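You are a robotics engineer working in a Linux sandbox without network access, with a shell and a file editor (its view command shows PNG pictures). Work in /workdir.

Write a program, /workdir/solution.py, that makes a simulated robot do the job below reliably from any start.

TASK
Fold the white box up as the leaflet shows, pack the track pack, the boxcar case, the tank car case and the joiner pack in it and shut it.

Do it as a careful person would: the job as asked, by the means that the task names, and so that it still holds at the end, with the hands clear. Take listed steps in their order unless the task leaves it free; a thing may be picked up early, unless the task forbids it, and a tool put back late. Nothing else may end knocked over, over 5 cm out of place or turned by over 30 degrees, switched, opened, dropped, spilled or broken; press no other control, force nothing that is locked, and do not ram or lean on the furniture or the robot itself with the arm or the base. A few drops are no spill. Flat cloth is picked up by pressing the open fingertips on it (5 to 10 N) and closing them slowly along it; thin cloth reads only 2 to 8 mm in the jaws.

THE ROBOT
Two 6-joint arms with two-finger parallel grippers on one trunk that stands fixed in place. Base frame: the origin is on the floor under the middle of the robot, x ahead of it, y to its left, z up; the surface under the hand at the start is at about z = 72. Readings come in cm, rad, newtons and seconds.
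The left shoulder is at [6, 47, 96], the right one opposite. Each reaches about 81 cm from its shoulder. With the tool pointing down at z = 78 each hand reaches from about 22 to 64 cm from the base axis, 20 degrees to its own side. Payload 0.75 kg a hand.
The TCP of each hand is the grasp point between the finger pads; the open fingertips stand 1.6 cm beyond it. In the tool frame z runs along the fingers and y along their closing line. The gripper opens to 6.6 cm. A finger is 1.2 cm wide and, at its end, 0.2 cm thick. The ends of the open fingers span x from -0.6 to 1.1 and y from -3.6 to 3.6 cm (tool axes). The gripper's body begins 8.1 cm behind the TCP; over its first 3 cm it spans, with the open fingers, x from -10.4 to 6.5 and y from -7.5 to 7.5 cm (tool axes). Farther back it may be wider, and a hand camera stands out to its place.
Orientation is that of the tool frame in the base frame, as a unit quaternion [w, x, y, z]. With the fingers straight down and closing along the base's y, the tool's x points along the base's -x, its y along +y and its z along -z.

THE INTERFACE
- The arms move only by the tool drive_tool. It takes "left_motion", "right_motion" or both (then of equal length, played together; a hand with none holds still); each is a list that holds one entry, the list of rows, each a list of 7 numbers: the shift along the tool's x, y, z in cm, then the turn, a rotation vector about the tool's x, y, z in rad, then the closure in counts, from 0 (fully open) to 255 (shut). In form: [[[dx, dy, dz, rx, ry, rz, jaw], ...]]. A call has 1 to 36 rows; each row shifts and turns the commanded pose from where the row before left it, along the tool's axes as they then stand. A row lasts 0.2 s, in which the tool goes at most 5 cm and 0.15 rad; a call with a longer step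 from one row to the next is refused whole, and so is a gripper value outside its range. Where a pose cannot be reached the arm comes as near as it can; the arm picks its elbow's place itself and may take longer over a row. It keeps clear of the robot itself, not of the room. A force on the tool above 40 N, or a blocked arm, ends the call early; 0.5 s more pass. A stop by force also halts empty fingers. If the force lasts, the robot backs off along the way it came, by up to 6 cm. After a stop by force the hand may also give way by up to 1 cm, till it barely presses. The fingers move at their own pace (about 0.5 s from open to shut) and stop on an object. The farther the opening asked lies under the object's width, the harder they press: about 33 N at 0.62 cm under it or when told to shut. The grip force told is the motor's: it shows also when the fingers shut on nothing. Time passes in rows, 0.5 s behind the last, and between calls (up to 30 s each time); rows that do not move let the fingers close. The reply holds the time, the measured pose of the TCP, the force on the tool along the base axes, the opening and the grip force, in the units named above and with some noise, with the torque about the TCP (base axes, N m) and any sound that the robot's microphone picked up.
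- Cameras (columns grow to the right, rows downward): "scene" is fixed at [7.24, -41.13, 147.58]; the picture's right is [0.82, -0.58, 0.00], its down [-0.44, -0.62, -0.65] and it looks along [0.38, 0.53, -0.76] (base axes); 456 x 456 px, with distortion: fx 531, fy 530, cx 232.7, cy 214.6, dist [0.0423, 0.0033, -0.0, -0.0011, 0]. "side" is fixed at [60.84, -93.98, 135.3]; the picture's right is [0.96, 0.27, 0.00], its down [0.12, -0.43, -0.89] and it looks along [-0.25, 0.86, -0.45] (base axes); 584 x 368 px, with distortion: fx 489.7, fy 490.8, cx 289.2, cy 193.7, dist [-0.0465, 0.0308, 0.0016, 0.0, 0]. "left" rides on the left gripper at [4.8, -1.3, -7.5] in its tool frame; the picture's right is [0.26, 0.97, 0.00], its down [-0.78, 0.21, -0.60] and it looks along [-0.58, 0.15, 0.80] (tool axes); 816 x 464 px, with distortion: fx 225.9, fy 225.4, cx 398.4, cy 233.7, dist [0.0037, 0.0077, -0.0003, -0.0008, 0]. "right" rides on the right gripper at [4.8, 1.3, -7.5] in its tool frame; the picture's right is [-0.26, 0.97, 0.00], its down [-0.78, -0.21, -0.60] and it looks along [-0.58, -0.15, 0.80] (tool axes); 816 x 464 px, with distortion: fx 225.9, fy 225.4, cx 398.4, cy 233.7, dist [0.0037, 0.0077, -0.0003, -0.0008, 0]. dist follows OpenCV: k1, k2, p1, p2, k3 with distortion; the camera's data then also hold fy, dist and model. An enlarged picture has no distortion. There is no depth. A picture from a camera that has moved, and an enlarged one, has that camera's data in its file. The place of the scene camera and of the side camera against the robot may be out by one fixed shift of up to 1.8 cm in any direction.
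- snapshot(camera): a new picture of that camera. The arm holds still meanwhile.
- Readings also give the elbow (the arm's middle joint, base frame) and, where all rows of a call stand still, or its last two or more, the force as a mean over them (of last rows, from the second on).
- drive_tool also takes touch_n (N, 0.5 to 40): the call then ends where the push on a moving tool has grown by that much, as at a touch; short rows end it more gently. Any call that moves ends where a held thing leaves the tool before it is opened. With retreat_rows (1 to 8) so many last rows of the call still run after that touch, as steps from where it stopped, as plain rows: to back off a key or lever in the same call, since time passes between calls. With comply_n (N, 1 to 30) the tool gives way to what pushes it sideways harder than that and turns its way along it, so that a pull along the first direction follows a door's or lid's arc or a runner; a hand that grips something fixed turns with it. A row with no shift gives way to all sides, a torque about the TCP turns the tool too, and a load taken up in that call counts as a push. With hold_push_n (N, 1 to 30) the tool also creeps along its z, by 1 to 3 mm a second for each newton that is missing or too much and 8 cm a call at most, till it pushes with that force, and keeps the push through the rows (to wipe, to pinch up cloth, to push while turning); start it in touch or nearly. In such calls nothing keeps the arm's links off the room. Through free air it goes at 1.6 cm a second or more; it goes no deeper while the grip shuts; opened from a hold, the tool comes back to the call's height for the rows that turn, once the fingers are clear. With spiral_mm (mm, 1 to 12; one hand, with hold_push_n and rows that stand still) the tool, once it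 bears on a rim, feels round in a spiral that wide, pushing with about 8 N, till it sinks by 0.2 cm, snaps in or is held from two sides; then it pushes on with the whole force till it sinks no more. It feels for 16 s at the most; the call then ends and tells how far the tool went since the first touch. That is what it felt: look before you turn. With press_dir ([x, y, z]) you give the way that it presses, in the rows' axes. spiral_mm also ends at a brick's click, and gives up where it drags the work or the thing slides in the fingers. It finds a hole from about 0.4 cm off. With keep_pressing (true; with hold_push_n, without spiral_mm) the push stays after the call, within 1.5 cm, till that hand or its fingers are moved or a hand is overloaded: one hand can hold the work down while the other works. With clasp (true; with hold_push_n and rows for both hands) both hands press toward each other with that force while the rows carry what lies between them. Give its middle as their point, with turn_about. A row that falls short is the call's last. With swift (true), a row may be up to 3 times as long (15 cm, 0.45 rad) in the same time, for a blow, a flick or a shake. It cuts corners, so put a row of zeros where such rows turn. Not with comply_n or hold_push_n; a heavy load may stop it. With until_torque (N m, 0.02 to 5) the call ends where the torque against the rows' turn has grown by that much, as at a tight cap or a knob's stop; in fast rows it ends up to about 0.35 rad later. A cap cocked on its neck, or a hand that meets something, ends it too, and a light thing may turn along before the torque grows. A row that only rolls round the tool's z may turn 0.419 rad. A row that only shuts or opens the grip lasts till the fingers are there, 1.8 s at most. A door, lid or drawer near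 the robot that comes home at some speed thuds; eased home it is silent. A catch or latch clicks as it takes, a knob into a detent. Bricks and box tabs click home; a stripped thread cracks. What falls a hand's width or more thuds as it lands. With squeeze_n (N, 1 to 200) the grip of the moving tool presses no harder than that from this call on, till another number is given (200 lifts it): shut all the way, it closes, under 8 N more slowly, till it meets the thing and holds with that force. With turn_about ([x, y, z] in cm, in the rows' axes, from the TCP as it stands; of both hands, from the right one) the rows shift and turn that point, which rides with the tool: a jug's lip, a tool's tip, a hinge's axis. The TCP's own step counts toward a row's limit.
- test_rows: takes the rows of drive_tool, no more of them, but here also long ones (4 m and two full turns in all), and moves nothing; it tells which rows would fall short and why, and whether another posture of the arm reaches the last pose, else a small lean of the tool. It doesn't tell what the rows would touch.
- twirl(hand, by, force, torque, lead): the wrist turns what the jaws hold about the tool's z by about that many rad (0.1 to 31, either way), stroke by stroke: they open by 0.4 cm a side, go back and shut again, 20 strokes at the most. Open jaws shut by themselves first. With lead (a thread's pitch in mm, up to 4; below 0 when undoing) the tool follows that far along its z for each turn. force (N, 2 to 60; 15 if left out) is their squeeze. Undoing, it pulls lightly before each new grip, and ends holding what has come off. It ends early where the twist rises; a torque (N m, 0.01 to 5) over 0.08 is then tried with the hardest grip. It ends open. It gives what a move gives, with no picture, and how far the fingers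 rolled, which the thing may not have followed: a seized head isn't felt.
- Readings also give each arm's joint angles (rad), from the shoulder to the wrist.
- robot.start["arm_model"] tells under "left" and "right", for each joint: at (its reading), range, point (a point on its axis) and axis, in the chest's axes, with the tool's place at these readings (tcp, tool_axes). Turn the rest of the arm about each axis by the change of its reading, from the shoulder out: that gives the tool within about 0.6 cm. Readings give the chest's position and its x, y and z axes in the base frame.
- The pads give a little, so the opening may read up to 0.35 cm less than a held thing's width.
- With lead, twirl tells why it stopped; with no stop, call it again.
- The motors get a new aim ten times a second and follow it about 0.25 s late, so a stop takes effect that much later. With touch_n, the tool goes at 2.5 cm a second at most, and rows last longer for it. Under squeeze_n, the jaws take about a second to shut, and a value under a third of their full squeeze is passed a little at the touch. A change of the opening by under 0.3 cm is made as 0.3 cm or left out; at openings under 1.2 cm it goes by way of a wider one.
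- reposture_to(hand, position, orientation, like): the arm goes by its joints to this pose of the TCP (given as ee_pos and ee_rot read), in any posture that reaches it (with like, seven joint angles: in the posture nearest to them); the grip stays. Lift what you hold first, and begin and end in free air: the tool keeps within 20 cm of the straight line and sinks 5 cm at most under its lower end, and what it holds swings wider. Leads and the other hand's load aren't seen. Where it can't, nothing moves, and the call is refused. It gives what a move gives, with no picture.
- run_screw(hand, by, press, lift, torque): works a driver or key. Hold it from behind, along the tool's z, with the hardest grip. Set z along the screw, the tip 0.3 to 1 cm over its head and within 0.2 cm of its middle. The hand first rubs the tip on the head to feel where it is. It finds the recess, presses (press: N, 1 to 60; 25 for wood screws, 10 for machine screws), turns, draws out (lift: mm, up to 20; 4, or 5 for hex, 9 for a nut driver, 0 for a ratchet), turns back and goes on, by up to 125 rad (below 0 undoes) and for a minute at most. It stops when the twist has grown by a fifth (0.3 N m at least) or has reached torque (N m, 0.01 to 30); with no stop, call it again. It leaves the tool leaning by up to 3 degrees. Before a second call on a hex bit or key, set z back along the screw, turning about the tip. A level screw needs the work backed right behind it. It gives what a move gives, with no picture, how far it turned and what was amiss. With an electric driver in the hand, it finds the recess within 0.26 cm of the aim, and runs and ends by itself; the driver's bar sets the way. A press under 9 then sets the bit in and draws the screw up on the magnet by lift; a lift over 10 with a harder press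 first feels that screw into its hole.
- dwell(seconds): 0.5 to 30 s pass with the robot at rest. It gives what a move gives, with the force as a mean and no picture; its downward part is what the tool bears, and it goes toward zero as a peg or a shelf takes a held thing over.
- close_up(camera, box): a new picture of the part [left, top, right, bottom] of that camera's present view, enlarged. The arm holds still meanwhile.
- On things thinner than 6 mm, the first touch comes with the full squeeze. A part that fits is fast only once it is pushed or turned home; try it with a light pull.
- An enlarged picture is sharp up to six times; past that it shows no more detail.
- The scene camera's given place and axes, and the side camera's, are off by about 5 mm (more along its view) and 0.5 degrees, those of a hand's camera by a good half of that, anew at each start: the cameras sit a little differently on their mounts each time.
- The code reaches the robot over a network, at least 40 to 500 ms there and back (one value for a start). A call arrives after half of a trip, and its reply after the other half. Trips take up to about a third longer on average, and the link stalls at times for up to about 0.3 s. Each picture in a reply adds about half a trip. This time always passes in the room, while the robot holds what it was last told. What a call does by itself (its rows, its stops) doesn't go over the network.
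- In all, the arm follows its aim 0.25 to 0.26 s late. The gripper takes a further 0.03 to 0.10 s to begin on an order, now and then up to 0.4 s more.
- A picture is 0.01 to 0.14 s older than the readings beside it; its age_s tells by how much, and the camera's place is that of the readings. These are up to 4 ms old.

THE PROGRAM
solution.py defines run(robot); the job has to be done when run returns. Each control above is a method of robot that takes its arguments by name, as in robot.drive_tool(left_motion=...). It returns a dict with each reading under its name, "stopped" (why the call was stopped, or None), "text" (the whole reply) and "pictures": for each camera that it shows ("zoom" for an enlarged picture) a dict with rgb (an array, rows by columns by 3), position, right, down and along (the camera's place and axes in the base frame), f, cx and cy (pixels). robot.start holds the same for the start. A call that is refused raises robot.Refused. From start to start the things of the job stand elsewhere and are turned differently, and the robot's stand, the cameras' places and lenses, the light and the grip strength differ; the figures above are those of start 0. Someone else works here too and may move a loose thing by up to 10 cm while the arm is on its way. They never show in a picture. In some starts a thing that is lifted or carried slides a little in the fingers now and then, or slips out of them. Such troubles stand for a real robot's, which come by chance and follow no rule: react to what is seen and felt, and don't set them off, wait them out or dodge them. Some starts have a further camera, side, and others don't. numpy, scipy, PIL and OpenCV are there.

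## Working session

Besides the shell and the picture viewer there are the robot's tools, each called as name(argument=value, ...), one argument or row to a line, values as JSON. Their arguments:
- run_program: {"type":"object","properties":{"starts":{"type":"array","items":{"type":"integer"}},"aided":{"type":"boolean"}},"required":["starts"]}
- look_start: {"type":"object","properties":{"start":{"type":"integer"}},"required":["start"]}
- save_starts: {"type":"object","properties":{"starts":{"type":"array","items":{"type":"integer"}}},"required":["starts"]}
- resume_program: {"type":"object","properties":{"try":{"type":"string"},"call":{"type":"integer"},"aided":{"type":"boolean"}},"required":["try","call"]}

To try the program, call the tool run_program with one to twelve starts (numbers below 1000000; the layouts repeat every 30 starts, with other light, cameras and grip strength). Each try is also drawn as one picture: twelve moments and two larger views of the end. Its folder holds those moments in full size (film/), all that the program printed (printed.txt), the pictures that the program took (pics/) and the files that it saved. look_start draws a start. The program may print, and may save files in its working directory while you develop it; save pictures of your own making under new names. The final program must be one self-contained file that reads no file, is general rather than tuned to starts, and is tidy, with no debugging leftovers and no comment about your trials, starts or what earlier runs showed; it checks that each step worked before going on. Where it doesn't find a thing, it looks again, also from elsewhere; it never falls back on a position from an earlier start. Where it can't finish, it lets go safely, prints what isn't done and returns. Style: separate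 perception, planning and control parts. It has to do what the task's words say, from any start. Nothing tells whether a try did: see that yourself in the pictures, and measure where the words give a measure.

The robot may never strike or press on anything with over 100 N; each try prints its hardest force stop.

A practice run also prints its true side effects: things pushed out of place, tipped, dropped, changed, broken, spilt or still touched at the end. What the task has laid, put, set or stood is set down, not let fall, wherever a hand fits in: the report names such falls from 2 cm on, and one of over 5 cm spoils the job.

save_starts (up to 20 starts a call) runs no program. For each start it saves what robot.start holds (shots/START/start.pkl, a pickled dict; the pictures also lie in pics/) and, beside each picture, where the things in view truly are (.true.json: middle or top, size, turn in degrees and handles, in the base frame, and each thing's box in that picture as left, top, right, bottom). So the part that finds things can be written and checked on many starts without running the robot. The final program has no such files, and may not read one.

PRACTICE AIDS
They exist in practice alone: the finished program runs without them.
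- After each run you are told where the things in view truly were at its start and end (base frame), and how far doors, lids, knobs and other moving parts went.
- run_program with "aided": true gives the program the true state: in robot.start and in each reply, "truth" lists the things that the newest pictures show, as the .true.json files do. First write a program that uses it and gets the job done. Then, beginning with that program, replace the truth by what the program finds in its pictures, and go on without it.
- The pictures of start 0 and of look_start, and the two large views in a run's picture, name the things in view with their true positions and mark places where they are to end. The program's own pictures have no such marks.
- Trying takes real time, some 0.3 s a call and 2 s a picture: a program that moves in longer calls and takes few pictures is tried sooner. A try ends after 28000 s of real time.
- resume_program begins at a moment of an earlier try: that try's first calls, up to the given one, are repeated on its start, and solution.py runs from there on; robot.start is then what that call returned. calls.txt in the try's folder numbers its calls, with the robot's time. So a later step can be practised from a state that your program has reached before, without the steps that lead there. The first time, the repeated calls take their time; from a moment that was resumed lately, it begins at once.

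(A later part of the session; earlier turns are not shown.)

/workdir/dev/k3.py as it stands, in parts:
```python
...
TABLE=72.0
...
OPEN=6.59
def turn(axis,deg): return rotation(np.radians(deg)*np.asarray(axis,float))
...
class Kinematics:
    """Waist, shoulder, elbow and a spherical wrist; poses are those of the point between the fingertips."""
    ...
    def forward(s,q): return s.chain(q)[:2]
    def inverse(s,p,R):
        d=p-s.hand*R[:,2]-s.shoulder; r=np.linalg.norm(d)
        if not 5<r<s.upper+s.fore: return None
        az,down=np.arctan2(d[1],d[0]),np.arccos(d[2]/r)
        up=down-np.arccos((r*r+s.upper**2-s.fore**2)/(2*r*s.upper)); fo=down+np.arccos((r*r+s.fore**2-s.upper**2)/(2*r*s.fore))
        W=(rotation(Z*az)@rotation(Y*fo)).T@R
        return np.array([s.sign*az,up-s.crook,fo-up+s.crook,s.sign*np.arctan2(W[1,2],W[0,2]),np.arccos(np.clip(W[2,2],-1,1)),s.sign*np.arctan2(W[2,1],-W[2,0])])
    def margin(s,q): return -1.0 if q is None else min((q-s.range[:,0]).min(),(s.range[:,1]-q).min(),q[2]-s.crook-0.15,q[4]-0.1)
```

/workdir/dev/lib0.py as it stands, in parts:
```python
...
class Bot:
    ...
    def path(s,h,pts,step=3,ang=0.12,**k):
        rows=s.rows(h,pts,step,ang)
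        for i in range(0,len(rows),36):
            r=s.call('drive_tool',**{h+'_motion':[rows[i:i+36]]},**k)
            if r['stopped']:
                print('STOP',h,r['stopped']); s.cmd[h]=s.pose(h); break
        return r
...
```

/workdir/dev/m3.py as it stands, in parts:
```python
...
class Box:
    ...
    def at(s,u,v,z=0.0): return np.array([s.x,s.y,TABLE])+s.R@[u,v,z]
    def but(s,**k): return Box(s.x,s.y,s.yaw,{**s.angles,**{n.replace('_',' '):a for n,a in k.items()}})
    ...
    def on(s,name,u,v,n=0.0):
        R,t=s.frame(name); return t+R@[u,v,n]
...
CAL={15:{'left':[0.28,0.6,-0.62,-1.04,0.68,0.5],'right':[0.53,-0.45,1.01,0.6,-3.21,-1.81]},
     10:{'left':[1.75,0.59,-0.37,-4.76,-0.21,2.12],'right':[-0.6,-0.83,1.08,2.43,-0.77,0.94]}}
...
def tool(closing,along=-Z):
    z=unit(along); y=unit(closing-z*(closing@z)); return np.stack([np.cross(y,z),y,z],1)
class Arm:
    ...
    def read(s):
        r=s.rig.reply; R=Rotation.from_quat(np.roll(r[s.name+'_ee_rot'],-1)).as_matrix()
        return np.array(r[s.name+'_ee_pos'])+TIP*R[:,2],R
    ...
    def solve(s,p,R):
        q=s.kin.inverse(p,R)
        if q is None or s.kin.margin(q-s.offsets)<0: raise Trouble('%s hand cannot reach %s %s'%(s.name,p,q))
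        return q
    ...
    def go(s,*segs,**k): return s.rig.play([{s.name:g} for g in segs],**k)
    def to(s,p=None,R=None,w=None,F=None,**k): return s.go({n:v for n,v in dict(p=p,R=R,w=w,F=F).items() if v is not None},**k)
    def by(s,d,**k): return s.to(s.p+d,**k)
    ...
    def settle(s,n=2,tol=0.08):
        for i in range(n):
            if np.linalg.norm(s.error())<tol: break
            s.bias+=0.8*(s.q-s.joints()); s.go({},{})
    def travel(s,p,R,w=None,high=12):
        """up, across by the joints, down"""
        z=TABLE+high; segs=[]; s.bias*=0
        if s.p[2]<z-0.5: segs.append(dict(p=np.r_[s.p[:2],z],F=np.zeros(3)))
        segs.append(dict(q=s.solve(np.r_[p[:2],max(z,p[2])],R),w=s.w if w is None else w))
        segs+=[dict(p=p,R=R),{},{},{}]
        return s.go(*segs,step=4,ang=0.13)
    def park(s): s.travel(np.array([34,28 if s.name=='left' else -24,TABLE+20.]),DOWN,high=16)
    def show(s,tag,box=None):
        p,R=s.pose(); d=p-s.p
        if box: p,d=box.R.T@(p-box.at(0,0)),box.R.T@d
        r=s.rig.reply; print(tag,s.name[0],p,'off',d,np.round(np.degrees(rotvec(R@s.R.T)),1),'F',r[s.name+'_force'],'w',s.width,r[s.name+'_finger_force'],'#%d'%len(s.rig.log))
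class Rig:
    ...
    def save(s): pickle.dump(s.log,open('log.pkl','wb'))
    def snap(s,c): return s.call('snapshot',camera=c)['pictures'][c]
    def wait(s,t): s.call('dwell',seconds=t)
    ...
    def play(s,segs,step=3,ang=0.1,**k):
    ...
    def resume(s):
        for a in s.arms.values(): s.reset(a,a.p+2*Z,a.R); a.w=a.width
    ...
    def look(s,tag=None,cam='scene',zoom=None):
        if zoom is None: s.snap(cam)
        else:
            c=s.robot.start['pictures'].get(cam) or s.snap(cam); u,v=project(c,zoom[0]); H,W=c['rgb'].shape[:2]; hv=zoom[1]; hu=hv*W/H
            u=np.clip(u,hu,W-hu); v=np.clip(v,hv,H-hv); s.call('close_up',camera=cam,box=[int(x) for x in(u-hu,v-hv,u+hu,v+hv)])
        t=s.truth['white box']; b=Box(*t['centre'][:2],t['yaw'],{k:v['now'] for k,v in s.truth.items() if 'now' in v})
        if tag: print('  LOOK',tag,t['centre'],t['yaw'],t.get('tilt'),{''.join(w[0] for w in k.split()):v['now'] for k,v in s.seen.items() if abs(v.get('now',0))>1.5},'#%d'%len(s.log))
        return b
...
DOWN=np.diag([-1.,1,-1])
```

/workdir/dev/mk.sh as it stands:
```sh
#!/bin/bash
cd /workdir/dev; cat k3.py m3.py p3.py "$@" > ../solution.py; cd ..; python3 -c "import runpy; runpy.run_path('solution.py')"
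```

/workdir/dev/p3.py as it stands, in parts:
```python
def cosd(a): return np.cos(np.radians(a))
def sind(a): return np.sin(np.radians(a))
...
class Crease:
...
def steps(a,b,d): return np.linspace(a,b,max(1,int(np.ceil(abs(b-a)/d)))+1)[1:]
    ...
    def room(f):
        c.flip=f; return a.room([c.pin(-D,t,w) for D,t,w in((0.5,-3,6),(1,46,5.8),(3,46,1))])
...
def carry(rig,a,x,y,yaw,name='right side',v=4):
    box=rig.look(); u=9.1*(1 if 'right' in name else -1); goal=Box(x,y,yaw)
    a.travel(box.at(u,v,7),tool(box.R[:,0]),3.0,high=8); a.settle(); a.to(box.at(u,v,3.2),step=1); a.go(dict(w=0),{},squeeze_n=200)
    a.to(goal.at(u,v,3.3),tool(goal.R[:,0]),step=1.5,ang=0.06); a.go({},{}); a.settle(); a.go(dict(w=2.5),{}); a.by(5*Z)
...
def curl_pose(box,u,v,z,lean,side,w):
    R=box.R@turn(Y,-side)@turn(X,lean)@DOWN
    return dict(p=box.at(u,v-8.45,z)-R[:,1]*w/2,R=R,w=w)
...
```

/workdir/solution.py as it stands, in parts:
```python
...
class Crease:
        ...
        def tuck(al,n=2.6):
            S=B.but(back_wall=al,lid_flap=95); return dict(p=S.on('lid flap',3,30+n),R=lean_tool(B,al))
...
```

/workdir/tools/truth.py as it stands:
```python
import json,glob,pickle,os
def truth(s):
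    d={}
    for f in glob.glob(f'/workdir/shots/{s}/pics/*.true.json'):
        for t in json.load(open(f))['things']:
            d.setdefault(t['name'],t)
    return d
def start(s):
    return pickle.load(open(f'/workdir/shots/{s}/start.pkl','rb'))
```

View /workdir/pics/t.png

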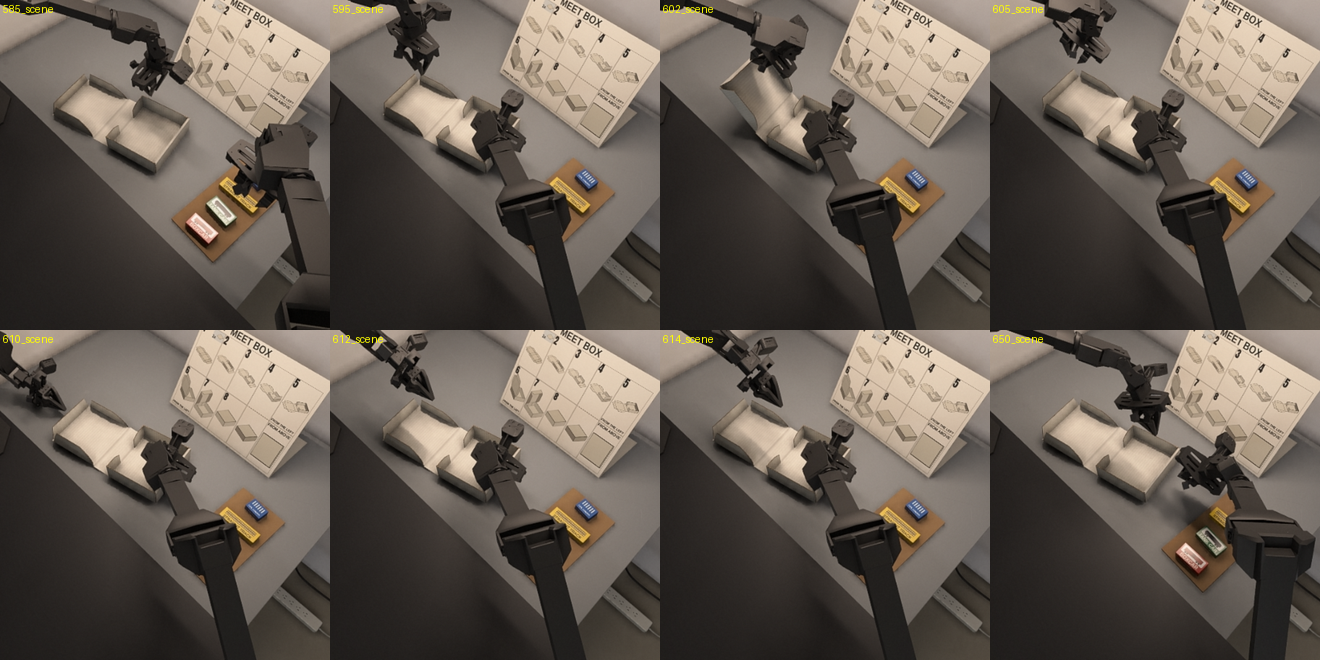

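```bash
cd /workdir
cat > dev/e34.py <<'E'
def lean_tool(box,lean,side=0): return box.R@turn(Y,-side)@turn(X,lean)@DOWN
def lidstate(rig,tag):
    got={}
    for cam in('scene','left','right'):
        b=rig.look(cam=cam); got.update({k:v['now'] for k,v in rig.seen.items() if 'now' in v})
        if all(k in got for k in('back wall','lid','lid flap')): break
    t=rig.truth['white box']; print(tag,t['centre'],t['yaw'],t['tilt'],[got.get(k) for k in('back wall','lid','lid flap','left lid wing','right lid wing')],'#%d'%len(rig.log))
def run(robot):
    rig=Rig(robot,CAL[15]); a,b=rig.left,rig.right
    try:
        rig.resume(); carry(rig,a,39,13,12); B=rig.look('carried'); a.park()
        def clamp(pitch,z=2.8):
            T=turn(B.R[:,0],pitch); return dict(p=B.at(2,-8.5)+T@B.R@[0,0.3,z],R=T@lean_tool(B,0,25))
        g=clamp(0,7.5); b.travel(g['p'],g['R'],2.5,high=9); b.settle(); b.go(clamp(0),step=1); b.settle(); b.go(dict(w=0),{},squeeze_n=200); B=rig.look()
        b.go(clamp(16),{},{},ang=0.05); lidstate(rig,'pitched')
        def push(al,fi,s=13.3,n=0.0):
            S=B.but(back_wall=al,lid=fi); lean=np.interp(al+fi,[30,90,180],[-62,-50,-25])
            return dict(p=S.on('lid',2,13.69+s,-0.2-n),R=lean_tool(B,lean))
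        R=push(0,0)['R']; a.travel(B.at(2,34,4.5),R,0,high=12); a.settle(); a.to(B.at(2,26.5,4.5),step=1.5); lidstate(rig,'under')
        rig.play([dict(left=push(t,0),right=clamp(p)) for t,p in((20,16),(30,16),(40,8),(50,0))],step=1.5); al=50; lidstate(rig,'50')
        for t in(70,90): a.go(*[push(x,0) for x in steps(al,t,5)],{},step=1.5); al=t; lidstate(rig,'push %d'%t)
        fi=0
        for t in(20,35):  a.go(*[push(90,x) for x in steps(fi,t,5)],{},step=1.5); fi=t; lidstate(rig,'lid %d'%t)
        b.go(dict(w=2.5),{}); b.go(dict(p=b.p-5*b.R[:,2]),dict(p=B.at(2,-13,8),w=0)); b.to(B.at(2,-10,2),lean_tool(B,40,10)); b.to(B.at(2,-8.8,2),step=0.5); b.settle(); lidstate(rig,'stop')
        for t in(45,55,65,72,78,84,90):  a.go(*[push(90,x) for x in steps(fi,t,3)],{},step=1); fi=t; lidstate(rig,'lid %d'%t)
        a.go(dict(p=a.p-0.4*Z,F=-8*Z),{},{}); lidstate(rig,'pressed'); rig.wait(10); lidstate(rig,'waited')
        a.go(dict(F=0*Z),dict(p=a.p+2*Z),step=0.3); lidstate(rig,'up 2'); a.by(8*Z,step=1); lidstate(rig,'free'); b.by(-6*b.R[:,2]); rig.wait(10); lidstate(rig,'end')
    except Trouble as e: print(e)
    finally: rig.save()
E
dev/mk.sh e34.py && python3 tools/mock.py 15 "{'back wall':{'now':26},'right side':{'now':90},'white box':{'centre':[39,13,72.1],'yaw':12}}" | tail -3 | cut -c1-200
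```

```text
free [39, 13, 72.1] 12 0 [26, None, None, None, None] #106
end [39, 13, 72.1] 12 0 [26, None, None, None, None] #111
mock time 99.79999999999995
```

resume_program(
  try="050_start15",
  call=518,
  aided=true,
)

```text
start 15: the program ran to its end; ended at 926 s after 87 calls; force stops 0; side effects: swap box lid is still touched; picture: runs/052_start15/film.png
truly, at the start (base frame, cm): white box middle [36.1, 13.2, 72.1], turned 12.0 degrees; track pack middle [42.5, -18.4, 73.5], turned -91.0 degrees; white box inside top [36.1, 13.4, 72.2], turned 12.0 degrees; boxcar case middle [28.5, -17.6, 73.6], turned -90.0 degrees; tank car case middle [35.5, -18.0, 73.6], turned -97.0 degrees; joiner pack middle [49.4, -18.8, 73.6], turned -99.0 degrees; packing board middle [39.0, -18.2, 72.3], turned -93.0 degrees; white box front wall middle [38.4, 2.4, 72.1], turned to -0.0 degrees (shut 90.0, open 0.0); white box left side middle [24.6, 10.9, 72.1], turned to -0.0 degrees (shut 90.0, open 0.0); white box wall top middle [38.9, -0.4, 72.1], turned to -0.0 degrees (shut 90.0, open 0.0); white box left front ear middle [26.9, 0.0, 72.1], turned to -0.0 degrees (shut 90.0, open 0.0); white box back wall middle [33.8, 24.1, 72.1], turned to -0.0 degrees (shut 90.0, open 0.0); white box right side middle [47.6, 15.6, 72.1], turned to -0.0 degrees (shut 90.0, open 0.0); white box inner wall middle [39.5, -3.1, 72.1], turned to 0.0 degrees (shut 90.0, open 0.0); white box left back ear middle [22.4, 21.6, 72.1], turned to 0.0 degrees (shut 90.0, open 0.0); white box right front ear middle [49.8, 4.7, 72.1], turned to -0.0 degrees (shut 90.0, open 0.0)
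truly, at the end (base frame, cm): white box middle [41.1, -2.2, 72.2], turned -3.0 degrees; track pack middle [42.5, -18.4, 73.5], turned -91.0 degrees; white box inside top [41.1, -2.1, 72.3], turned -3.0 degrees; boxcar case middle [28.5, -17.6, 73.6], turned -90.0 degrees; tank car case middle [35.5, -18.0, 73.6], turned -97.0 degrees; joiner pack middle [49.4, -18.8, 73.6], turned -99.0 degrees; white box lid middle [41.7, 8.0, 85.3], turned to 17.0 degrees (shut 90.0, open 0.0); white box lid flap middle [41.6, 6.0, 93.5], turned to 88.1 degrees (shut 90.0, open 0.0); white box back wall middle [41.6, 7.0, 74.7], turned to 71.1 degrees (shut 90.0, open 0.0); white box right back ear middle [47.9, 5.5, 74.8], turned to 92.7 degrees (shut 90.0, open 0.0); white box right side middle [50.2, -2.8, 74.8], turned to 90.5 degrees (shut 90.0, open 0.0); white box right lid wing middle [50.0, 5.6, 85.7], turned to 99.0 degrees (shut 90.0, open 0.0); white box left lid wing middle [33.2, 6.5, 85.7], turned to 98.8 degrees (shut 90.0, open 0.0); white box wall top middle [40.7, -10.5, 77.3], turned to 91.2 degrees (shut 90.0, open 0.0); white box left back ear middle [35.3, 6.3, 74.8], turned to 90.4 degrees (shut 90.0, open 0.0); white box inner wall middle [40.7, -10.2, 74.7], turned to 88.0 degrees (shut 90.0, open 0.0)
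truly, parts that move: white box front wall turns from 90 (shut) to 0 (open) degrees: -0 at the start, -0 to 90.4 on the way, 89.5 at the end; white box left side turns from 90 (shut) to 0 (open) degrees: -0 at the start, -0 to 90.2 on the way, 90.1 at the end; white box wall top turns from 90 (shut) to 0 (open) degrees: -0 at the start, -0 to 91.7 on the way, 91.2 at the end; white box left front ear turns from 90 (shut) to 0 (open) degrees: -0 at the start, -0 to -0 on the way, -0 at the end; white box back wall turns from 90 (shut) to 0 (open) degrees: -0 at the start, -2.9 to 90.5 on the way, 71.1 at the end; white box right side turns from 90 (shut) to 0 (open) degrees: -0 at the start, -0 to 90.5 on the way, 90.5 at the end; white box inner wall turns from 90 (shut) to 0 (open) degrees: 0 at the start, 0 to 89.7 on the way, 88 at the end; white box left back ear turns from 90 (shut) to 0 (open) degrees: 0 at the start, 0 to 90.5 on the way, 90.4 at the end
  LOOK carried [39.1, 13.1, 72.1] 13.0 0 {'rs': 90.5, 'rbe': 93.1, 'wt': 89.9, 'fw': 89.5, 'lbe': 90.5, 'ls': 90.2, 'rlw': 99.1} #15
pitched [39.6, 12.4, 74.4] 12.0 16 [-2.9, -1.3, 98.8, 98.9, 99.1] #27
under [39.7, 12.3, 74.6] 12.0 16 [None, -3.1, 92.3, 98.9, 99.1] #35
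50 [39.9, 12.6, 72.7] 11.0 2 [None, 11.5, 92.3, 98.9, 99.1] #39
push 70 [40.0, 12.6, 72.6] 11.0 1 [None, 11.3, 92.3, 98.9, 99.1] #43
push 90 [40.0, 12.6, 72.6] 11.0 1 [79.3, 10.9, 92.3, 98.9, 99.1] #45
lid 20 [39.9, 12.7, 72.6] 11.0 1 [90.5, 15.1, 92.3, 98.9, 99.1] #47
lid 35 [39.9, 12.7, 72.6] 11.0 1 [90.5, 31.1, 92.2, 98.9, 99.1] #49
stop [40.4, -1.4, 72.1] 2.0 0 [57.9, 13.7, 88.1, 98.9, 99.1] #56
lid 45 [40.5, -1.4, 72.1] 2.0 0 [61.1, 14.8, 88.1, 98.9, 99.1] #58
lid 55 [40.5, -1.4, 72.1] 2.0 0 [64.4, 15.3, 88.1, 98.9, 99.1] #60
lid 65 [40.5, -1.4, 72.1] 2.0 0 [67.8, 15.8, 88.1, 98.9, 99.0] #62
lid 72 [40.5, -1.5, 72.1] 2.0 0 [65.9, 25.6, 88.1, 98.9, 99.0] #64
lid 78 [40.5, -1.5, 72.1] 2.0 0 [74.8, 21.3, 88.1, 98.9, 99.0] #66
lid 84 [40.5, -1.5, 72.1] 2.0 0 [77.7, 19.9, 88.1, 98.9, 99.0] #68
lid 90 [40.5, -1.5, 72.1] 2.0 0 [80.3, 19.3, None, 98.9, 99.0] #72
pressed [40.5, -1.5, 72.1] 2.0 0 [80.8, 19.1, None, 98.9, 99.0] #76
waited [40.5, -1.5, 72.1] 2.0 0 [80.9, 19.2, None, 98.8, 99.0] #80
up 2 [41.1, -2.2, 72.2] -3.0 1 [77.6, 18.2, 88.1, 98.8, 99.0] #82
free [41.1, -2.2, 72.1] -3.0 0 [71.0, 17.0, 88.1, 98.8, 99.0] #84
end [41.1, -2.2, 72.2] -3.0 1 [71.1, 17.0, 88.1, 98.8, 99.0] #87
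```

```bash
cd /workdir
python3 - <<'E'
s=open('/workdir/dev/e34.py').read()
head=s[:s.index("def run(robot)")]
open('/workdir/dev/e35.py','w').write(head+'''def run(robot):
    rig=Rig(robot,CAL[15]); a,b=rig.left,rig.right
    try:
        rig.resume(); carry(rig,a,39,13,12); B=rig.look('carried')
        def push(al,fi,s=13.3,n=0.0):
            S=B.but(back_wall=al,lid=fi); lean=np.interp(al+fi,[30,90,180],[-62,-50,-25])
            return dict(p=S.on('lid',0,13.69+s,-0.2-n),R=lean_tool(B,lean))
        R=push(0,0)['R']; a.travel(B.at(0,35,4.5),R,0,high=14); a.settle()
        def clamp(pitch,z=2.8):
            T=turn(B.R[:,0],pitch); return dict(p=B.at(0,-8.5)+T@B.R@[0,0.3,z],R=T@lean_tool(B,0,25))
        g=clamp(0,7.5); b.travel(g['p'],g['R'],2.5,high=9); b.settle(); b.go(clamp(0),step=1); b.settle(); b.go(dict(w=0),{},squeeze_n=200); B=rig.look()
        b.go(clamp(16),{},{},ang=0.05); a.to(B.at(0,26.5,4.5),step=1.5)
        rig.play([dict(left=push(t,0),right=clamp(p)) for t,p in((20,16),(30,16),(40,8),(50,0))],step=1.5)
        a.go(*[push(x,0) for x in steps(50,90,5)],*[push(90,x) for x in steps(0,25,5)],step=1.5); lidstate(rig,'up'); rig.wait(6)
        a.go(*[push(90,x) for x in steps(25,0,5)],*[push(x,0) for x in steps(90,45,5)],step=1.5); lidstate(rig,'back')
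        b.go(dict(w=2.5),{}); b.go(dict(p=b.p-6*b.R[:,2])); lidstate(rig,'free'); B=rig.look()
        R=min((tool(f*B.R[:,0],B.R@[0,sind(45),-cosd(45)]) for f in(1,-1)),key=lambda R:-b.room([dict(p=B.at(-9.1,-3.6,4.0),R=R)])); print('camera side',B.R.T@R[:,0])
        p=B.at(-9.1,-3.6,4.0); b.travel(p-5*R[:,2],R,2.2,high=10); b.settle(); b.to(p,step=1); b.settle(); b.go(dict(w=0),{}); lidstate(rig,'side clamp'); b.show('clamp',B)
        a.go(*[push(x,0) for x in steps(45,90,5)],step=1.5); fi=0
        for t in(30,38,46,55):  a.go(*[push(90,x) for x in steps(fi,t,4)],{},step=1.5); fi=t; lidstate(rig,'lid %d'%t)
        b.go(dict(w=1.5),{},{}); lidstate(rig,'let go'); b.go(dict(p=b.p-12*b.R[:,2])); lidstate(rig,'away')
        for t in(65,72,78,84,90):  a.go(*[push(90,x) for x in steps(fi,t,3)],{},step=1); fi=t; lidstate(rig,'lid %d'%t)
        a.go(dict(p=a.p-0.4*Z,F=-8*Z),{},{}); lidstate(rig,'pressed'); rig.wait(10); lidstate(rig,'waited')
        a.go(dict(F=0*Z),dict(p=a.p+2*Z),step=0.3); lidstate(rig,'up 2'); a.by(4*Z,step=1); lidstate(rig,'free'); rig.wait(10); lidstate(rig,'end')
    except Trouble as e: print(e)
    finally: rig.save()
''')
E
dev/mk.sh e35.py && python3 tools/mock.py 15 "{'back wall':{'now':26},'right side':{'now':90},'white box':{'centre':[39,13,72.1],'yaw':12}}" | cut -c1-200 | grep -v None
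```

```text
  LOOK carried [39, 13, 72.1] 12 0 {'bw': 26, 'rs': 90} #13
camera side [-0.    0.71  0.71]
clamp r [-9.09 -3.57  4.03] off [0.01 0.03 0.03] [ 0. -0. -0.] F [0.0, -0.2, 1.0] w 0.0 0.1 #52
mock time 117.79999999999997
```

resume_program(
  try="050_start15",
  call=518,
  aided=true,
)

```text
start 15: the program ran to its end; ended at 944 s after 81 calls; force stops 0; side effects: swap box lid is still touched; picture: runs/053_start15/film.png
truly, at the start (base frame, cm): white box middle [36.1, 13.2, 72.1], turned 12.0 degrees; track pack middle [42.5, -18.4, 73.5], turned -91.0 degrees; white box inside top [36.1, 13.4, 72.2], turned 12.0 degrees; boxcar case middle [28.5, -17.6, 73.6], turned -90.0 degrees; tank car case middle [35.5, -18.0, 73.6], turned -97.0 degrees; joiner pack middle [49.4, -18.8, 73.6], turned -99.0 degrees; packing board middle [39.0, -18.2, 72.3], turned -93.0 degrees; white box front wall middle [38.4, 2.4, 72.1], turned to -0.0 degrees (shut 90.0, open 0.0); white box left side middle [24.6, 10.9, 72.1], turned to -0.0 degrees (shut 90.0, open 0.0); white box wall top middle [38.9, -0.4, 72.1], turned to -0.0 degrees (shut 90.0, open 0.0); white box left front ear middle [26.9, 0.0, 72.1], turned to -0.0 degrees (shut 90.0, open 0.0); white box back wall middle [33.8, 24.1, 72.1], turned to -0.0 degrees (shut 90.0, open 0.0); white box right side middle [47.6, 15.6, 72.1], turned to -0.0 degrees (shut 90.0, open 0.0); white box inner wall middle [39.5, -3.1, 72.1], turned to 0.0 degrees (shut 90.0, open 0.0); white box left back ear middle [22.4, 21.6, 72.1], turned to 0.0 degrees (shut 90.0, open 0.0); white box right front ear middle [49.8, 4.7, 72.1], turned to -0.0 degrees (shut 90.0, open 0.0)
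truly, at the end (base frame, cm): white box middle [39.8, 12.5, 72.1], turned 11.0 degrees; track pack middle [42.5, -18.4, 73.5], turned -91.0 degrees; boxcar case middle [28.5, -17.6, 73.6], turned -90.0 degrees; tank car case middle [35.5, -18.0, 73.6], turned -97.0 degrees; joiner pack middle [49.4, -18.8, 73.6], turned -99.0 degrees; white box lid flap middle [41.1, 6.3, 82.1], turned to 98.6 degrees (shut 90.0, open 0.0); white box lid middle [39.5, 14.0, 80.8], turned to 68.9 degrees (shut 90.0, open 0.0); white box wall top middle [41.4, 4.4, 77.3], turned to 91.1 degrees (shut 90.0, open 0.0); white box right lid wing middle [48.0, 14.5, 79.1], turned to 99.0 degrees (shut 90.0, open 0.0); white box inner wall middle [41.4, 4.7, 74.7], turned to 88.1 degrees (shut 90.0, open 0.0); white box left lid wing middle [31.5, 11.2, 79.1], turned to 98.8 degrees (shut 90.0, open 0.0); white box front wall middle [41.5, 4.2, 74.7], turned to 89.5 degrees (shut 90.0, open 0.0); white box right side middle [48.7, 14.3, 74.7], turned to 90.4 degrees (shut 90.0, open 0.0); white box left side middle [30.9, 10.8, 74.7], turned to 90.2 degrees (shut 90.0, open 0.0); white box back wall middle [38.1, 21.0, 74.7], turned to 85.6 degrees (shut 90.0, open 0.0); white box right back ear middle [44.4, 21.8, 74.7], turned to 89.8 degrees (shut 90.0, open 0.0)
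truly, parts that move: white box front wall turns from 90 (shut) to 0 (open) degrees: -0 at the start, -0 to 90.4 on the way, 89.5 at the end; white box left side turns from 90 (shut) to 0 (open) degrees: -0 at the start, -0 to 90.2 on the way, 90.2 at the end; white box wall top turns from 90 (shut) to 0 (open) degrees: -0 at the start, -0 to 91.7 on the way, 91.1 at the end; white box left front ear turns from 90 (shut) to 0 (open) degrees: -0 at the start, -0 to -0 on the way, -0 at the end; white box back wall turns from 90 (shut) to 0 (open) degrees: -0 at the start, -2.9 to 90.5 on the way, 85.6 at the end; white box right side turns from 90 (shut) to 0 (open) degrees: -0 at the start, -0 to 90.5 on the way, 90.4 at the end; white box inner wall turns from 90 (shut) to 0 (open) degrees: 0 at the start, 0 to 88.1 on the way, 88.1 at the end; white box left back ear turns from 90 (shut) to 0 (open) degrees: 0 at the start, 0 to 90.5 on the way, 90.4 at the end
  LOOK carried [39.2, 13.1, 72.1] 13.0 0 {'rs': 90.5, 'rbe': 93.1, 'wt': 89.9, 'fw': 89.5, 'lbe': 90.5, 'ls': 90.2, 'rlw': 99.1} #15
up [40.0, 13.1, 72.9] 11.0 1 [90.5, 23.1, 98.8, 98.9, 99.1] #33
back [40.0, 13.1, 72.8] 11.0 0 [38.6, 8.8, 98.8, 98.9, 99.1] #36
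free [39.9, 13.1, 72.1] 11.0 0 [39.8, 9.0, 98.7, 98.9, 99.1] #39
camera side [-0.    0.71  0.71]
side clamp [39.8, 13.0, 72.1] 10.0 0 [39.6, 8.9, 98.7, 98.8, 99.0] #48
clamp r [-8.94 -3.43  4.11] off [0.16 0.17 0.11] [ 0.3  0.1 -0.3] F [-1.2, -2.9, 3.0] w 0.08 32.0 #48
lid 30 [39.8, 13.0, 72.1] 10.0 0 [90.5, 27.5, 98.7, 98.8, 99.0] #51
lid 38 [39.8, 13.0, 72.1] 10.0 0 [90.5, 35.2, 98.7, 98.8, 99.0] #53
lid 46 [39.8, 13.0, 72.1] 10.0 0 [90.5, 43.2, 98.7, 98.8, 99.0] #55
lid 55 [39.9, 13.0, 72.1] 10.0 0 [90.5, 52.5, 98.7, 98.8, 99.0] #57
let go [39.9, 13.0, 72.1] 10.0 0 [90.5, 52.5, 98.7, 98.8, 99.0] #59
away [39.8, 12.7, 72.1] 11.0 0 [90.5, 51.8, 98.7, 98.8, 99.0] #61
lid 65 [39.8, 12.6, 72.1] 11.0 0 [90.5, 62.3, 98.7, 98.8, 99.0] #63
lid 72 [39.8, 12.6, 72.1] 11.0 0 [90.5, 68.9, 98.7, 98.8, 99.0] #65
lid 78 [39.8, 12.6, 72.1] 11.0 0 [90.5, 75.4, 98.7, 98.8, 99.0] #67
lid 84 [39.8, 12.6, 72.1] 11.0 0 [90.5, 81.6, 98.7, 98.8, 99.0] #69
lid 90 [39.8, 12.6, 72.1] 11.0 0 [90.5, 87.9, 98.7, 98.8, 99.0] #71
pressed [39.8, 12.7, 72.1] 11.0 0 [90.2, 92.2, 98.3, 98.8, 99.0] #73
waited [39.8, 12.7, 72.1] 11.0 0 [90.5, 92.0, 99.3, 98.8, 99.0] #75
up 2 [39.8, 12.6, 72.1] 11.0 0 [87.3, 84.2, 98.7, 98.8, 99.0] #77
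free [39.8, 12.5, 72.1] 11.0 0 [85.7, 69.7, 98.6, 98.8, 99.0] #79
end [39.8, 12.5, 72.1] 11.0 0 [85.6, 69.0, 98.6, 98.8, 99.0] #81
```

```bash
cd /workdir
python3 - <<'E'
s=open('/workdir/dev/e34.py').read()
head=s[:s.index("def run(robot)")]
open('/workdir/dev/p3.py','a').write(head+'''
def lid_push(B,al,fi,s=13.3,n=0.0):
    S=B.but(back_wall=al,lid=fi); lean=np.interp(al+fi,[30,90,180],[-62,-50,-25])
    return dict(p=S.on('lid',0,13.69+s,-0.2-n),R=lean_tool(B,lean))
def raise_back(rig,a,b):
    B=rig.look(); push=lambda *x: lid_push(B,*x)
    R=push(0,0)['R']; a.travel(B.at(0,37,4.5),R,0,high=14); a.settle()
    def clamp(pitch,z=2.8):
        T=turn(B.R[:,0],pitch); return dict(p=B.at(0,-8.5)+T@B.R@[0,0.3,z],R=T@lean_tool(B,0,25))
    g=clamp(0,7.5); b.travel(g['p'],g['R'],2.5,high=9); b.settle(); b.go(clamp(0),step=1); b.settle(); b.go(dict(w=0),{},squeeze_n=200); B=rig.look()
    b.go(clamp(16),{},{},ang=0.05); a.to(B.at(0,26.5,4.5),step=1.5)
    rig.play([dict(left=push(t,0),right=clamp(p)) for t,p in((20,16),(30,16),(40,8),(50,0))],step=1.5)
    a.go(*[push(x,0) for x in steps(50,90,5)],*[push(90,x) for x in steps(0,25,5)],step=1.5); rig.wait(6)
    a.go(*[push(90,x) for x in steps(25,0,5)],*[push(x,0) for x in steps(90,35,5)],step=1.5)
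    b.go(dict(w=2.5),{}); b.go(dict(p=b.p-6*b.R[:,2])); lidstate(rig,'back up')
SPOTS={'joiner pack':(2.3,4.0,True),'tank car case':(4.7,-2.5,False),'boxcar case':(-0.2,-2.5,False),'track pack':(-5.0,0,False)}
def pack(rig,b):
    for name,(u,v,across) in SPOTS.items():
        B=rig.look(); t=rig.truth[name]; width=t['size'][0 if across else 1]; yaw=t['yaw']+(90 if across else 0)
        p=np.r_[t['centre'][:2],TABLE+0.6+0.75]; q=B.at(u,v,0.16+0.75)
        R=max((turn(Z,yaw+k-90)@turn(X,30)@tool(X) for k in(0,180)),key=lambda R:b.room([dict(p=p,R=R)])); Q=B.R@turn(X,30)@tool(X)
        b.travel(p+4*Z,R,min(OPEN,width+1.6),high=9); b.settle(); b.to(p,step=1); b.settle(); b.go(dict(w=0),{},{},squeeze_n=20); w=b.width; f0=rig.reply['right_force']
        b.go(dict(p=p+6.5*Z),dict(p=q+7*Z,R=Q),{},{},step=2.5); b.settle(); b.go(dict(p=q+0.6*Z),{},step=1.2); b.settle(); b.go(dict(p=q-0.1*Z),{},step=0.4)
        b.go(dict(w=w+0.8),{}); b.go(dict(p=q+7*Z),step=2); B=rig.look(); t=rig.truth[name]
        print(name,'w',w,'at',B.R.T@(t['centre']-B.at(0,0)),t['yaw']-B.yaw,t['tilt'])
def lower_lid(rig,a,b):
    B=rig.look(); push=lambda *x: lid_push(B,*x)
    R=min((tool(f*B.R[:,0],B.R@[0,sind(45),-cosd(45)]) for f in(1,-1)),key=lambda R:-b.room([dict(p=B.at(-9.1,-3.6,4.0),R=R)]))
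    p=B.at(-9.1,-3.6,4.0); b.travel(p-5*R[:,2],R,2.2,high=8); b.settle(); b.to(p,step=1); b.settle(); b.go(dict(w=0),{},squeeze_n=200)
    a.go(*[push(x,0) for x in steps(35,90,5)],*[push(90,x) for x in steps(0,46,4)],{},step=1.5); lidstate(rig,'lid 46')
    b.go(dict(w=1.5),{},{}); b.go(dict(p=b.p-12*b.R[:,2])); lidstate(rig,'away')
    a.go(*[push(90,x) for x in steps(46,84,4)],{},step=1); lidstate(rig,'lid 84'); rig.wait(8)
    a.go(*[push(90,x) for x in steps(84,44,4)],{},step=1.5); lidstate(rig,'released')
def vee(B,fi,th,a=3.0,r=2.9,u=-2,side=10,extra=0.0):
    S=B.but(back_wall=86,lid=94-fi,lid_flap=th); P,Q=S.on('lid',u,30-a,-0.1),S.on('lid flap',u,30+r,-0.1)
    d=B.R.T@(P-Q); lean=np.degrees(np.arctan2(d[2],d[1])); R=B.R@turn(X,lean)@turn(Y,-side)@DOWN; w=np.linalg.norm(d)+extra
    return dict(p=P-R[:,1]*w/2,R=R,w=w)
def tuck_in(rig,a,b,top=100):
    B=rig.look(); R=B.R@turn(X,-6)@tool(X)
    R=max((R,R@turn(Z,180)),key=lambda R:a.room([dict(p=B.at(-2,10,3),R=R)]))
    a.travel(B.at(-2,11,3.0),R,OPEN,high=16); a.settle(); a.to(B.at(-2,9.9,3.0),step=0.4); a.settle(); lidstate(rig,'backstop')
    g=curl_pose(B,-2,-1.5,3.5,50,5,0); b.travel(g['p'],g['R'],0,high=6); b.settle(); b.go(curl_pose(B,-2,-0.2,3.5,50,5,0),dict(F=6*B.R[:,1]),{},{},step=0.4)
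    b.show('touch',B); a.show('stop',B); lidstate(rig,'seated'); B=rig.look(); b.show('touch',B); a.show('stop',B)
    b.go(dict(F=0*Z),dict(p=b.p-7*B.R[:,1]),dict(p=b.p-7*B.R[:,1]+15*Z))
    g=vee(B,48,52); b.go(g,{},{}); b.settle(); b.go(*[vee(B,x,52) for x in steps(48,14,4)],{},{},step=1); b.settle(); lidstate(rig,'down')
    for k in((15,70),(20,85),(20,top),(16,top),(12,top-2)):
        b.go(vee(B,*k),{},{},step=0.4); b.settle(); lidstate(rig,str(k)); b.show('   ',B)
    rig.snap('right')
    P=b.p+b.R[:,1]*b.w/2; R=B.R@turn(X,15)@turn(Y,-10)@DOWN
    b.go(dict(p=P-R[:,1]*2.5,R=R,w=5.0),dict(p=P-R[:,1]*3.2,w=6.4),{},step=0.5); lidstate(rig,'opened')
    b.go(dict(p=b.p-2.7*Z),{},dict(F=-6*Z),{},{},step=0.5); lidstate(rig,'pressed'); rig.wait(8)
    b.go(dict(F=0*Z),dict(p=b.p+3*Z),step=0.4); lidstate(rig,'up'); b.by(8*Z); a.by(2*B.R[:,1]); a.by(10*Z); rig.wait(20); lidstate(rig,'end')
''')
open('/workdir/dev/e36.py','w').write('''def run(robot):
    rig=Rig(robot,CAL[15]); a,b=rig.left,rig.right
    try:
        rig.resume(); a.by(6*Z); carry(rig,a,39,13,12); rig.look('carried')
        raise_back(rig,a,b); pack(rig,b); lower_lid(rig,a,b); tuck_in(rig,a,b)
    except Trouble as e: print(e)
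    finally: rig.save()
''')
E
dev/mk.sh e36.py && python3 tools/mock.py 15 "{'back wall':{'now':26},'right side':{'now':90},'white box':{'centre':[39,13,72.1],'yaw':12}}" | cut -c1-200 | grep -v None
```

```text
  LOOK carried [39, 13, 72.1] 12 0 {'bw': 26, 'rs': 90} #14
right hand cannot reach [44.46  1.1  79.88] [0.89 0.76 1.34 0.01 0.52 3.12]
mock time 79.80000000000003
```

```bash
cd /workdir; python3 - <<'E'
s=open('/workdir/dev/p3.py').read()
s=s.replace("turn(X,30)@tool(X) for k in(0,180)),key=lambda R:b.room([dict(p=p,R=R)])); Q=B.R@turn(X,30)@tool(X)","turn(X,30)@tool(-X) for k in(0,180)),key=lambda R:b.room([dict(p=p,R=R),dict(p=p+6.5*Z,R=R)])); Q=B.R@turn(X,30)@tool(-X)")
s=s.replace("b.go(dict(p=p+6.5*Z),dict(p=q+7*Z,R=Q),{},{},step=2.5)","b.go(dict(p=p+7*Z),dict(q=b.solve(q+7*Z,Q)),{},{},step=2.5)")
open('/workdir/dev/p3.py','w').write(s)
E
dev/mk.sh e36.py && python3 tools/mock.py 15 "{'back wall':{'now':26},'right side':{'now':90},'white box':{'centre':[39,13,72.1],'yaw':12}}" | cut -c1-200 | grep -v None; python3 -c "
import sys; sys.path.insert(0,'tools')
from truth import start
import numpy as np
m=start(15)['arm_model']
print(np.array(m['right']['range']).round(2).tolist())"
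```

```text
  LOOK carried [39, 13, 72.1] 12 0 {'bw': 26, 'rs': 90} #14
mock time 75.90000000000002
[[-3.05, 3.05], [-1.82, 1.22], [0.0, 0.0], [0.03, 3.11], [-3.05, 3.05], [-1.83, 2.2], [-3.05, 3.05]]
```

```bash
cd /workdir; python3 tools/mock.py 15 "{'back wall':{'now':26},'right side':{'now':90},'white box':{'centre':[39,13,72.1],'yaw':12}}" | cut -c1-200 | tail -3
cat > /tmp/t.py <<'E'
import sys; sys.path.insert(0,'/workdir/tools')
from truth import start
exec(open('/workdir/dev/k3.py').read()); exec(open('/workdir/dev/m3.py').read())
K=Kinematics(start(15)['arm_model']['right'],np.array([0,0,96.]))
for B in (Box(39,13,12),Box(39,8,12),Box(39,8,-20),Box(39,8,-10),Box(37,5,-20),Box(45,5,-25)):
  print(B.x,B.y,B.yaw)
  for tilt in(20,30,40):
    print('  ',tilt,[ [round(K.margin(K.inverse(B.at(u,v,z),B.R@turn(X,tilt)@tool(-X))),2) for z in(0.9,7.9)] for u,v in((2.3,4),(4.7,-2.5),(-0.2,-2.5),(-5,0))])
E
python3 /tmp/t.py
```

```text
back up [39, 13, 72.1] 12 0 [26, None, None, None, None] #37
right hand cannot reach [40.42 17.39 79.91] None
mock time 75.90000000000002
39 13 12
   20 [[-1.0, -1.0], [-1.0, -1.0], [-1.0, -1.0], [np.float64(-0.03), np.float64(0.08)]]
   30 [[-1.0, -1.0], [-1.0, -1.0], [np.float64(-0.01), np.float64(0.12)], [np.float64(0.1), np.float64(0.22)]]
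   40 [[-1.0, -1.0], [-1.0, -1.0], [np.float64(0.06), np.float64(0.2)], [np.float64(0.14), np.float64(0.28)]]
39 8 12
   20 [[-1.0, -1.0], [-1.0, -1.0], [np.float64(0.13), np.float64(0.25)], [np.float64(0.21), np.float64(0.33)]]
   30 [[-1.0, -1.0], [np.float64(-0.01), np.float64(0.12)], [np.float64(0.19), np.float64(0.32)], [np.float64(0.26), np.float64(0.4)]]
   40 [[np.float64(-0.07), np.float64(0.07)], [np.float64(0.04), np.float64(0.18)], [np.float64(0.2), np.float64(0.35)], [np.float64(0.27), np.float64(0.42)]]
39 8 -20
   20 [[-1.0, -1.0], [np.float64(0.19), np.float64(0.31)], [np.float64(0.24), np.float64(0.37)], [np.float64(0.18), np.float64(0.3)]]
   30 [[np.float64(0.05), np.float64(0.18)], [np.float64(0.27), np.float64(0.41)], [np.float64(0.32), np.float64(0.45)], [np.float64(0.27), np.float64(0.41)]]
   40 [[np.float64(0.14), np.float64(0.28)], [np.float64(0.17), np.float64(0.26)], [np.float64(0.09), np.float64(0.19)], [np.float64(0.07), np.float64(0.18)]]
39 8 -10
   20 [[-1.0, -1.0], [np.float64(0.13), np.float64(0.25)], [np.float64(0.22), np.float64(0.35)], [np.float64(0.2), np.float64(0.32)]]
   30 [[np.float64(0.0), np.float64(0.13)], [np.float64(0.22), np.float64(0.35)], [np.float64(0.29), np.float64(0.43)], [np.float64(0.28), np.float64(0.42)]]
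   40 [[np.float64(0.1), np.float64(0.24)], [np.float64(0.25), np.float64(0.4)], [np.float64(0.25), np.float64(0.33)], [np.float64(0.19), np.float64(0.27)]]
37 5 -20
   20 [[np.float64(0.1), np.float64(0.22)], [np.float64(0.32), np.float64(0.45)], [np.float64(0.36), np.float64(0.49)], [np.float64(0.31), np.float64(0.44)]]
   30 [[np.float64(0.21), np.float64(0.34)], [np.float64(0.28), np.float64(0.41)], [np.float64(0.22), np.float64(0.35)], [np.float64(0.24), np.float64(0.38)]]
   40 [[np.float64(0.17), np.float64(0.28)], [np.float64(0.13), np.float64(0.2)], [np.float64(0.06), np.float64(0.12)], [np.float64(-0.01), np.float64(0.09)]]
45 5 -25
   20 [[-1.0, -1.0], [np.float64(0.15), np.float64(0.27)], [np.float64(0.21), np.float64(0.33)], [np.float64(0.14), np.float64(0.26)]]
   30 [[np.float64(-0.01), np.float64(0.12)], [np.float64(0.24), np.float64(0.38)], [np.float64(0.29), np.float64(0.43)], [np.float64(0.24), np.float64(0.38)]]
   40 [[np.float64(0.1), np.float64(0.24)], [np.float64(0.21), np.float64(0.3)], [np.float64(0.12), np.float64(0.22)], [np.float64(0.1), np.float64(0.21)]]
```

```bash
cd /workdir; cat tools/truth.py tools/top.py; ls pics | head -30; python3 - <<'E'
import sys; sys.path.insert(0,'tools')
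from truth import start,truth
import numpy as np
for n in range(30):
    T=truth(n); f=lambda k:(T[k]['centre'][:2]+[int(T[k]['yaw'])]) if k in T else None
    print(n,'side' in start(n)['pictures'],f('white box'),'board',f('packing board'),[f(k) for k in('track pack','boxcar case','tank car case','joiner pack')])
E
```

```text
import json,glob,pickle,os
def truth(s):
    d={}
    for f in glob.glob(f'/workdir/shots/{s}/pics/*.true.json'):
        for t in json.load(open(f))['things']:
            d.setdefault(t['name'],t)
    return d
def start(s):
    return pickle.load(open(f'/workdir/shots/{s}/start.pkl','rb'))
import sys; sys.path.insert(0,'/workdir/tools'); sys.path.insert(0,'/workdir/dev')
from truth import *
import numpy as np, cv2
exec(open('/workdir/dev/lib0.py').read())
def top(c,S=3):
    X,Y=np.meshgrid(np.arange(100,0,-1/S),np.arange(90,-60,-1/S),indexing='ij')
    P=np.stack([X,Y,np.full_like(X,72)],-1); p=project(c,P).astype(np.float32)
    d=P-c['position']; z=d@c['along']; bad=(z<1)|(np.hypot(d@c['right'],d@c['down'])>2.3*z); p[bad]=-9
    im=cv2.remap(c['rgb'],p[...,0],p[...,1],cv2.INTER_LINEAR)
    for x in range(0,100,20): cv2.line(im,(0,(100-x)*S),(999,(100-x)*S),(0,120,255),1)
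    for y in range(-60,90,20): cv2.line(im,((90-y)*S,0),((90-y)*S,999),(255,0,0) if y==0 else (0,120,255),1)
    return im
if __name__=='__main__':
    rows=[]
    for s in map(int,sys.argv[1:]):
        st=start(s); r=np.hstack([top(st['pictures'][c]) for c in('side','scene','left')]); cv2.putText(r,str(s),(5,25),0,0.9,(255,255,0),2); rows.append(r)
    cv2.imwrite('/workdir/pics/t.png',np.vstack(rows)[...,::-1])
all_scene.png
blank.png
t.png
t2.png
0 True [40.9, 17.2, -7] board [43.8, -13.5, -96] [[47.3, -13.9, -94], [33.3, -12.4, -93], [40.3, -13.2, -100], [54.2, -14.7, -102]]
1 True [41.6, 10.6, 13] board [35.5, -21.2, -64] [[38.6, -19.7, -62], [26.0, -25.7, -61], [32.3, -22.7, -68], [45.0, -16.6, -70]]
2 True [40.1, 28.5, 29] board [43.3, -8.0, -104] [[46.7, -8.8, -102], [33.0, -5.6, -101], [39.8, -7.2, -108], [53.5, -10.5, -110]]
3 True [47.4, 24.8, -11] board [44.0, -4.4, -99] [[47.5, -4.9, -97], [33.6, -2.7, -96], [40.6, -3.8, -103], [54.4, -6.0, -105]]
4 True [47.0, 20.9, 16] board [43.0, -11.8, -85] [[46.5, -11.5, -83], [32.6, -12.7, -82], [39.5, -12.1, -89], [53.5, -10.8, -91]]
5 True [33.8, 22.3, -21] board [41.3, -7.9, 114] [[38.2, -9.3, 116], [50.9, -3.6, 117], [44.5, -6.5, 110], [31.8, -12.2, 108]]
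6 True [32.6, 26.6, 33] board [43.8, -8.7, 130] [[41.1, -11.0, 132], [51.8, -1.9, 133], [46.5, -6.4, 126], [35.8, -15.5, 124]]
7 True [42.2, 20.7, -16] board [43.3, -16.8, 83] [[39.8, -16.4, 85], [53.7, -18.0, 86], [46.8, -17.2, 79], [32.9, -15.5, 77]]
8 True [41.2, 6.9, -11] board [48.8, -17.7, 70] [[45.5, -16.5, 72], [58.6, -21.3, 73], [52.0, -18.9, 66], [38.9, -14.2, 64]]
9 True [39.1, 21.7, -8] board [42.5, -11.1, -94] [[46.0, -11.3, -92], [32.0, -10.3, -91], [39.0, -10.8, -98], [53.0, -11.8, -100]]
10 True [36.0, 9.5, 1] board [48.8, -22.4, -94] [[52.3, -22.6, -92], [38.3, -21.6, -91], [45.3, -22.1, -98], [59.2, -23.2, -100]]
11 True [37.3, 34.9, 32] board [40.4, -2.9, 115] [[37.2, -4.4, 117], [49.9, 1.6, 118], [43.6, -1.4, 111], [30.9, -7.4, 109]]
12 True [43.6, 21.5, -7] board [49.3, -13.7, -2] [[49.4, -10.2, 0], [48.9, -24.1, 1], [49.2, -17.2, -6], [49.6, -3.2, -8]]
13 True [48.8, 28.7, -4] board [51.7, -9.3, 68] [[48.5, -7.9, 70], [61.4, -13.3, 71], [54.9, -10.6, 64], [42.0, -5.3, 62]]
14 True [31.1, 34.9, -16] board None [[41.6, -2.2, 73], [54.9, -6.8, 74], [48.2, -4.5, 67], [35.0, 0.1, 65]]
15 True [36.1, 13.2, 12] board [39.0, -18.2, -93] [[42.5, -18.4, -91], [28.5, -17.6, -90], [35.5, -18.0, -97], [49.4, -18.8, -99]]
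16 True [47.1, 30.4, -1] board None [[55.5, -6.2, -88], [41.5, -6.3, -87], [48.5, -6.3, -94], [62.5, -6.2, -96]]
17 True [48.5, 27.7, 4] board [53.2, -8.3, 7] [[52.8, -4.8, 9], [54.6, -18.7, 10], [53.7, -11.7, 3], [51.8, 2.2, 1]]
18 True [39.0, 25.4, 4] board [37.3, -7.8, -59] [[40.3, -6.0, -57], [28.3, -13.2, -56], [34.3, -9.6, -63], [46.3, -2.4, -65]]
19 True [32.1, 18.4, 13] board None [[40.0, -12.4, 121], [52.3, -5.7, 122], [46.1, -9.0, 115], [33.9, -15.8, 113]]
20 True [50.6, 23.8, 6] board [53.1, -7.5, 70] [[49.8, -6.3, 72], [63.0, -11.1, 73], [56.4, -8.7, 66], [43.3, -3.8, 64]]
21 True [45.4, 22.8, -23] board [48.8, -7.4, 116] [[45.6, -8.9, 118], [58.2, -2.8, 119], [51.9, -5.9, 112], [39.4, -12.0, 110]]
22 True [48.7, 25.7, 20] board None [[55.2, -9.5, -106], [41.9, -5.1, -105], [48.5, -7.3, -112], [61.8, -11.7, -114]]
23 True [48.2, 18.5, -8] board [50.9, -15.1, -93] [[54.4, -15.3, -91], [40.4, -14.6, -90], [47.4, -15.0, -97], [61.4, -15.6, -99]]
24 True [42.0, 7.1, 14] board [54.4, -25.5, 97] [[50.9, -25.9, 99], [64.8, -24.1, 100], [57.9, -25.0, 93], [44.0, -26.9, 91]]
25 True [37.4, 16.9, 18] board [43.2, -12.9, 86] [[39.8, -12.7, 88], [53.7, -13.6, 89], [46.7, -13.1, 82], [32.8, -12.3, 80]]
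26 True [40.8, 16.3, 17] board [54.6, -23.1, 105] [[51.2, -24.0, 107], [64.8, -20.4, 108], [58.0, -22.2, 101], [44.4, -25.8, 99]]
27 True [42.8, 18.1, 13] board [41.7, -11.8, -95] [[45.1, -12.2, -93], [31.2, -10.8, -92], [38.2, -11.5, -99], [52.1, -12.8, -101]]
28 True [42.2, 14.6, 12] board [47.1, -19.9, -80] [[50.5, -19.3, -78], [36.7, -21.6, -77], [43.6, -20.4, -84], [57.4, -18.1, -86]]
29 True [42.8, 32.2, 0] board [42.1, -6.6, 47] [[39.5, -4.2, 49], [49.7, -13.7, 50], [44.6, -9.0, 43], [34.4, 0.6, 41]]
```

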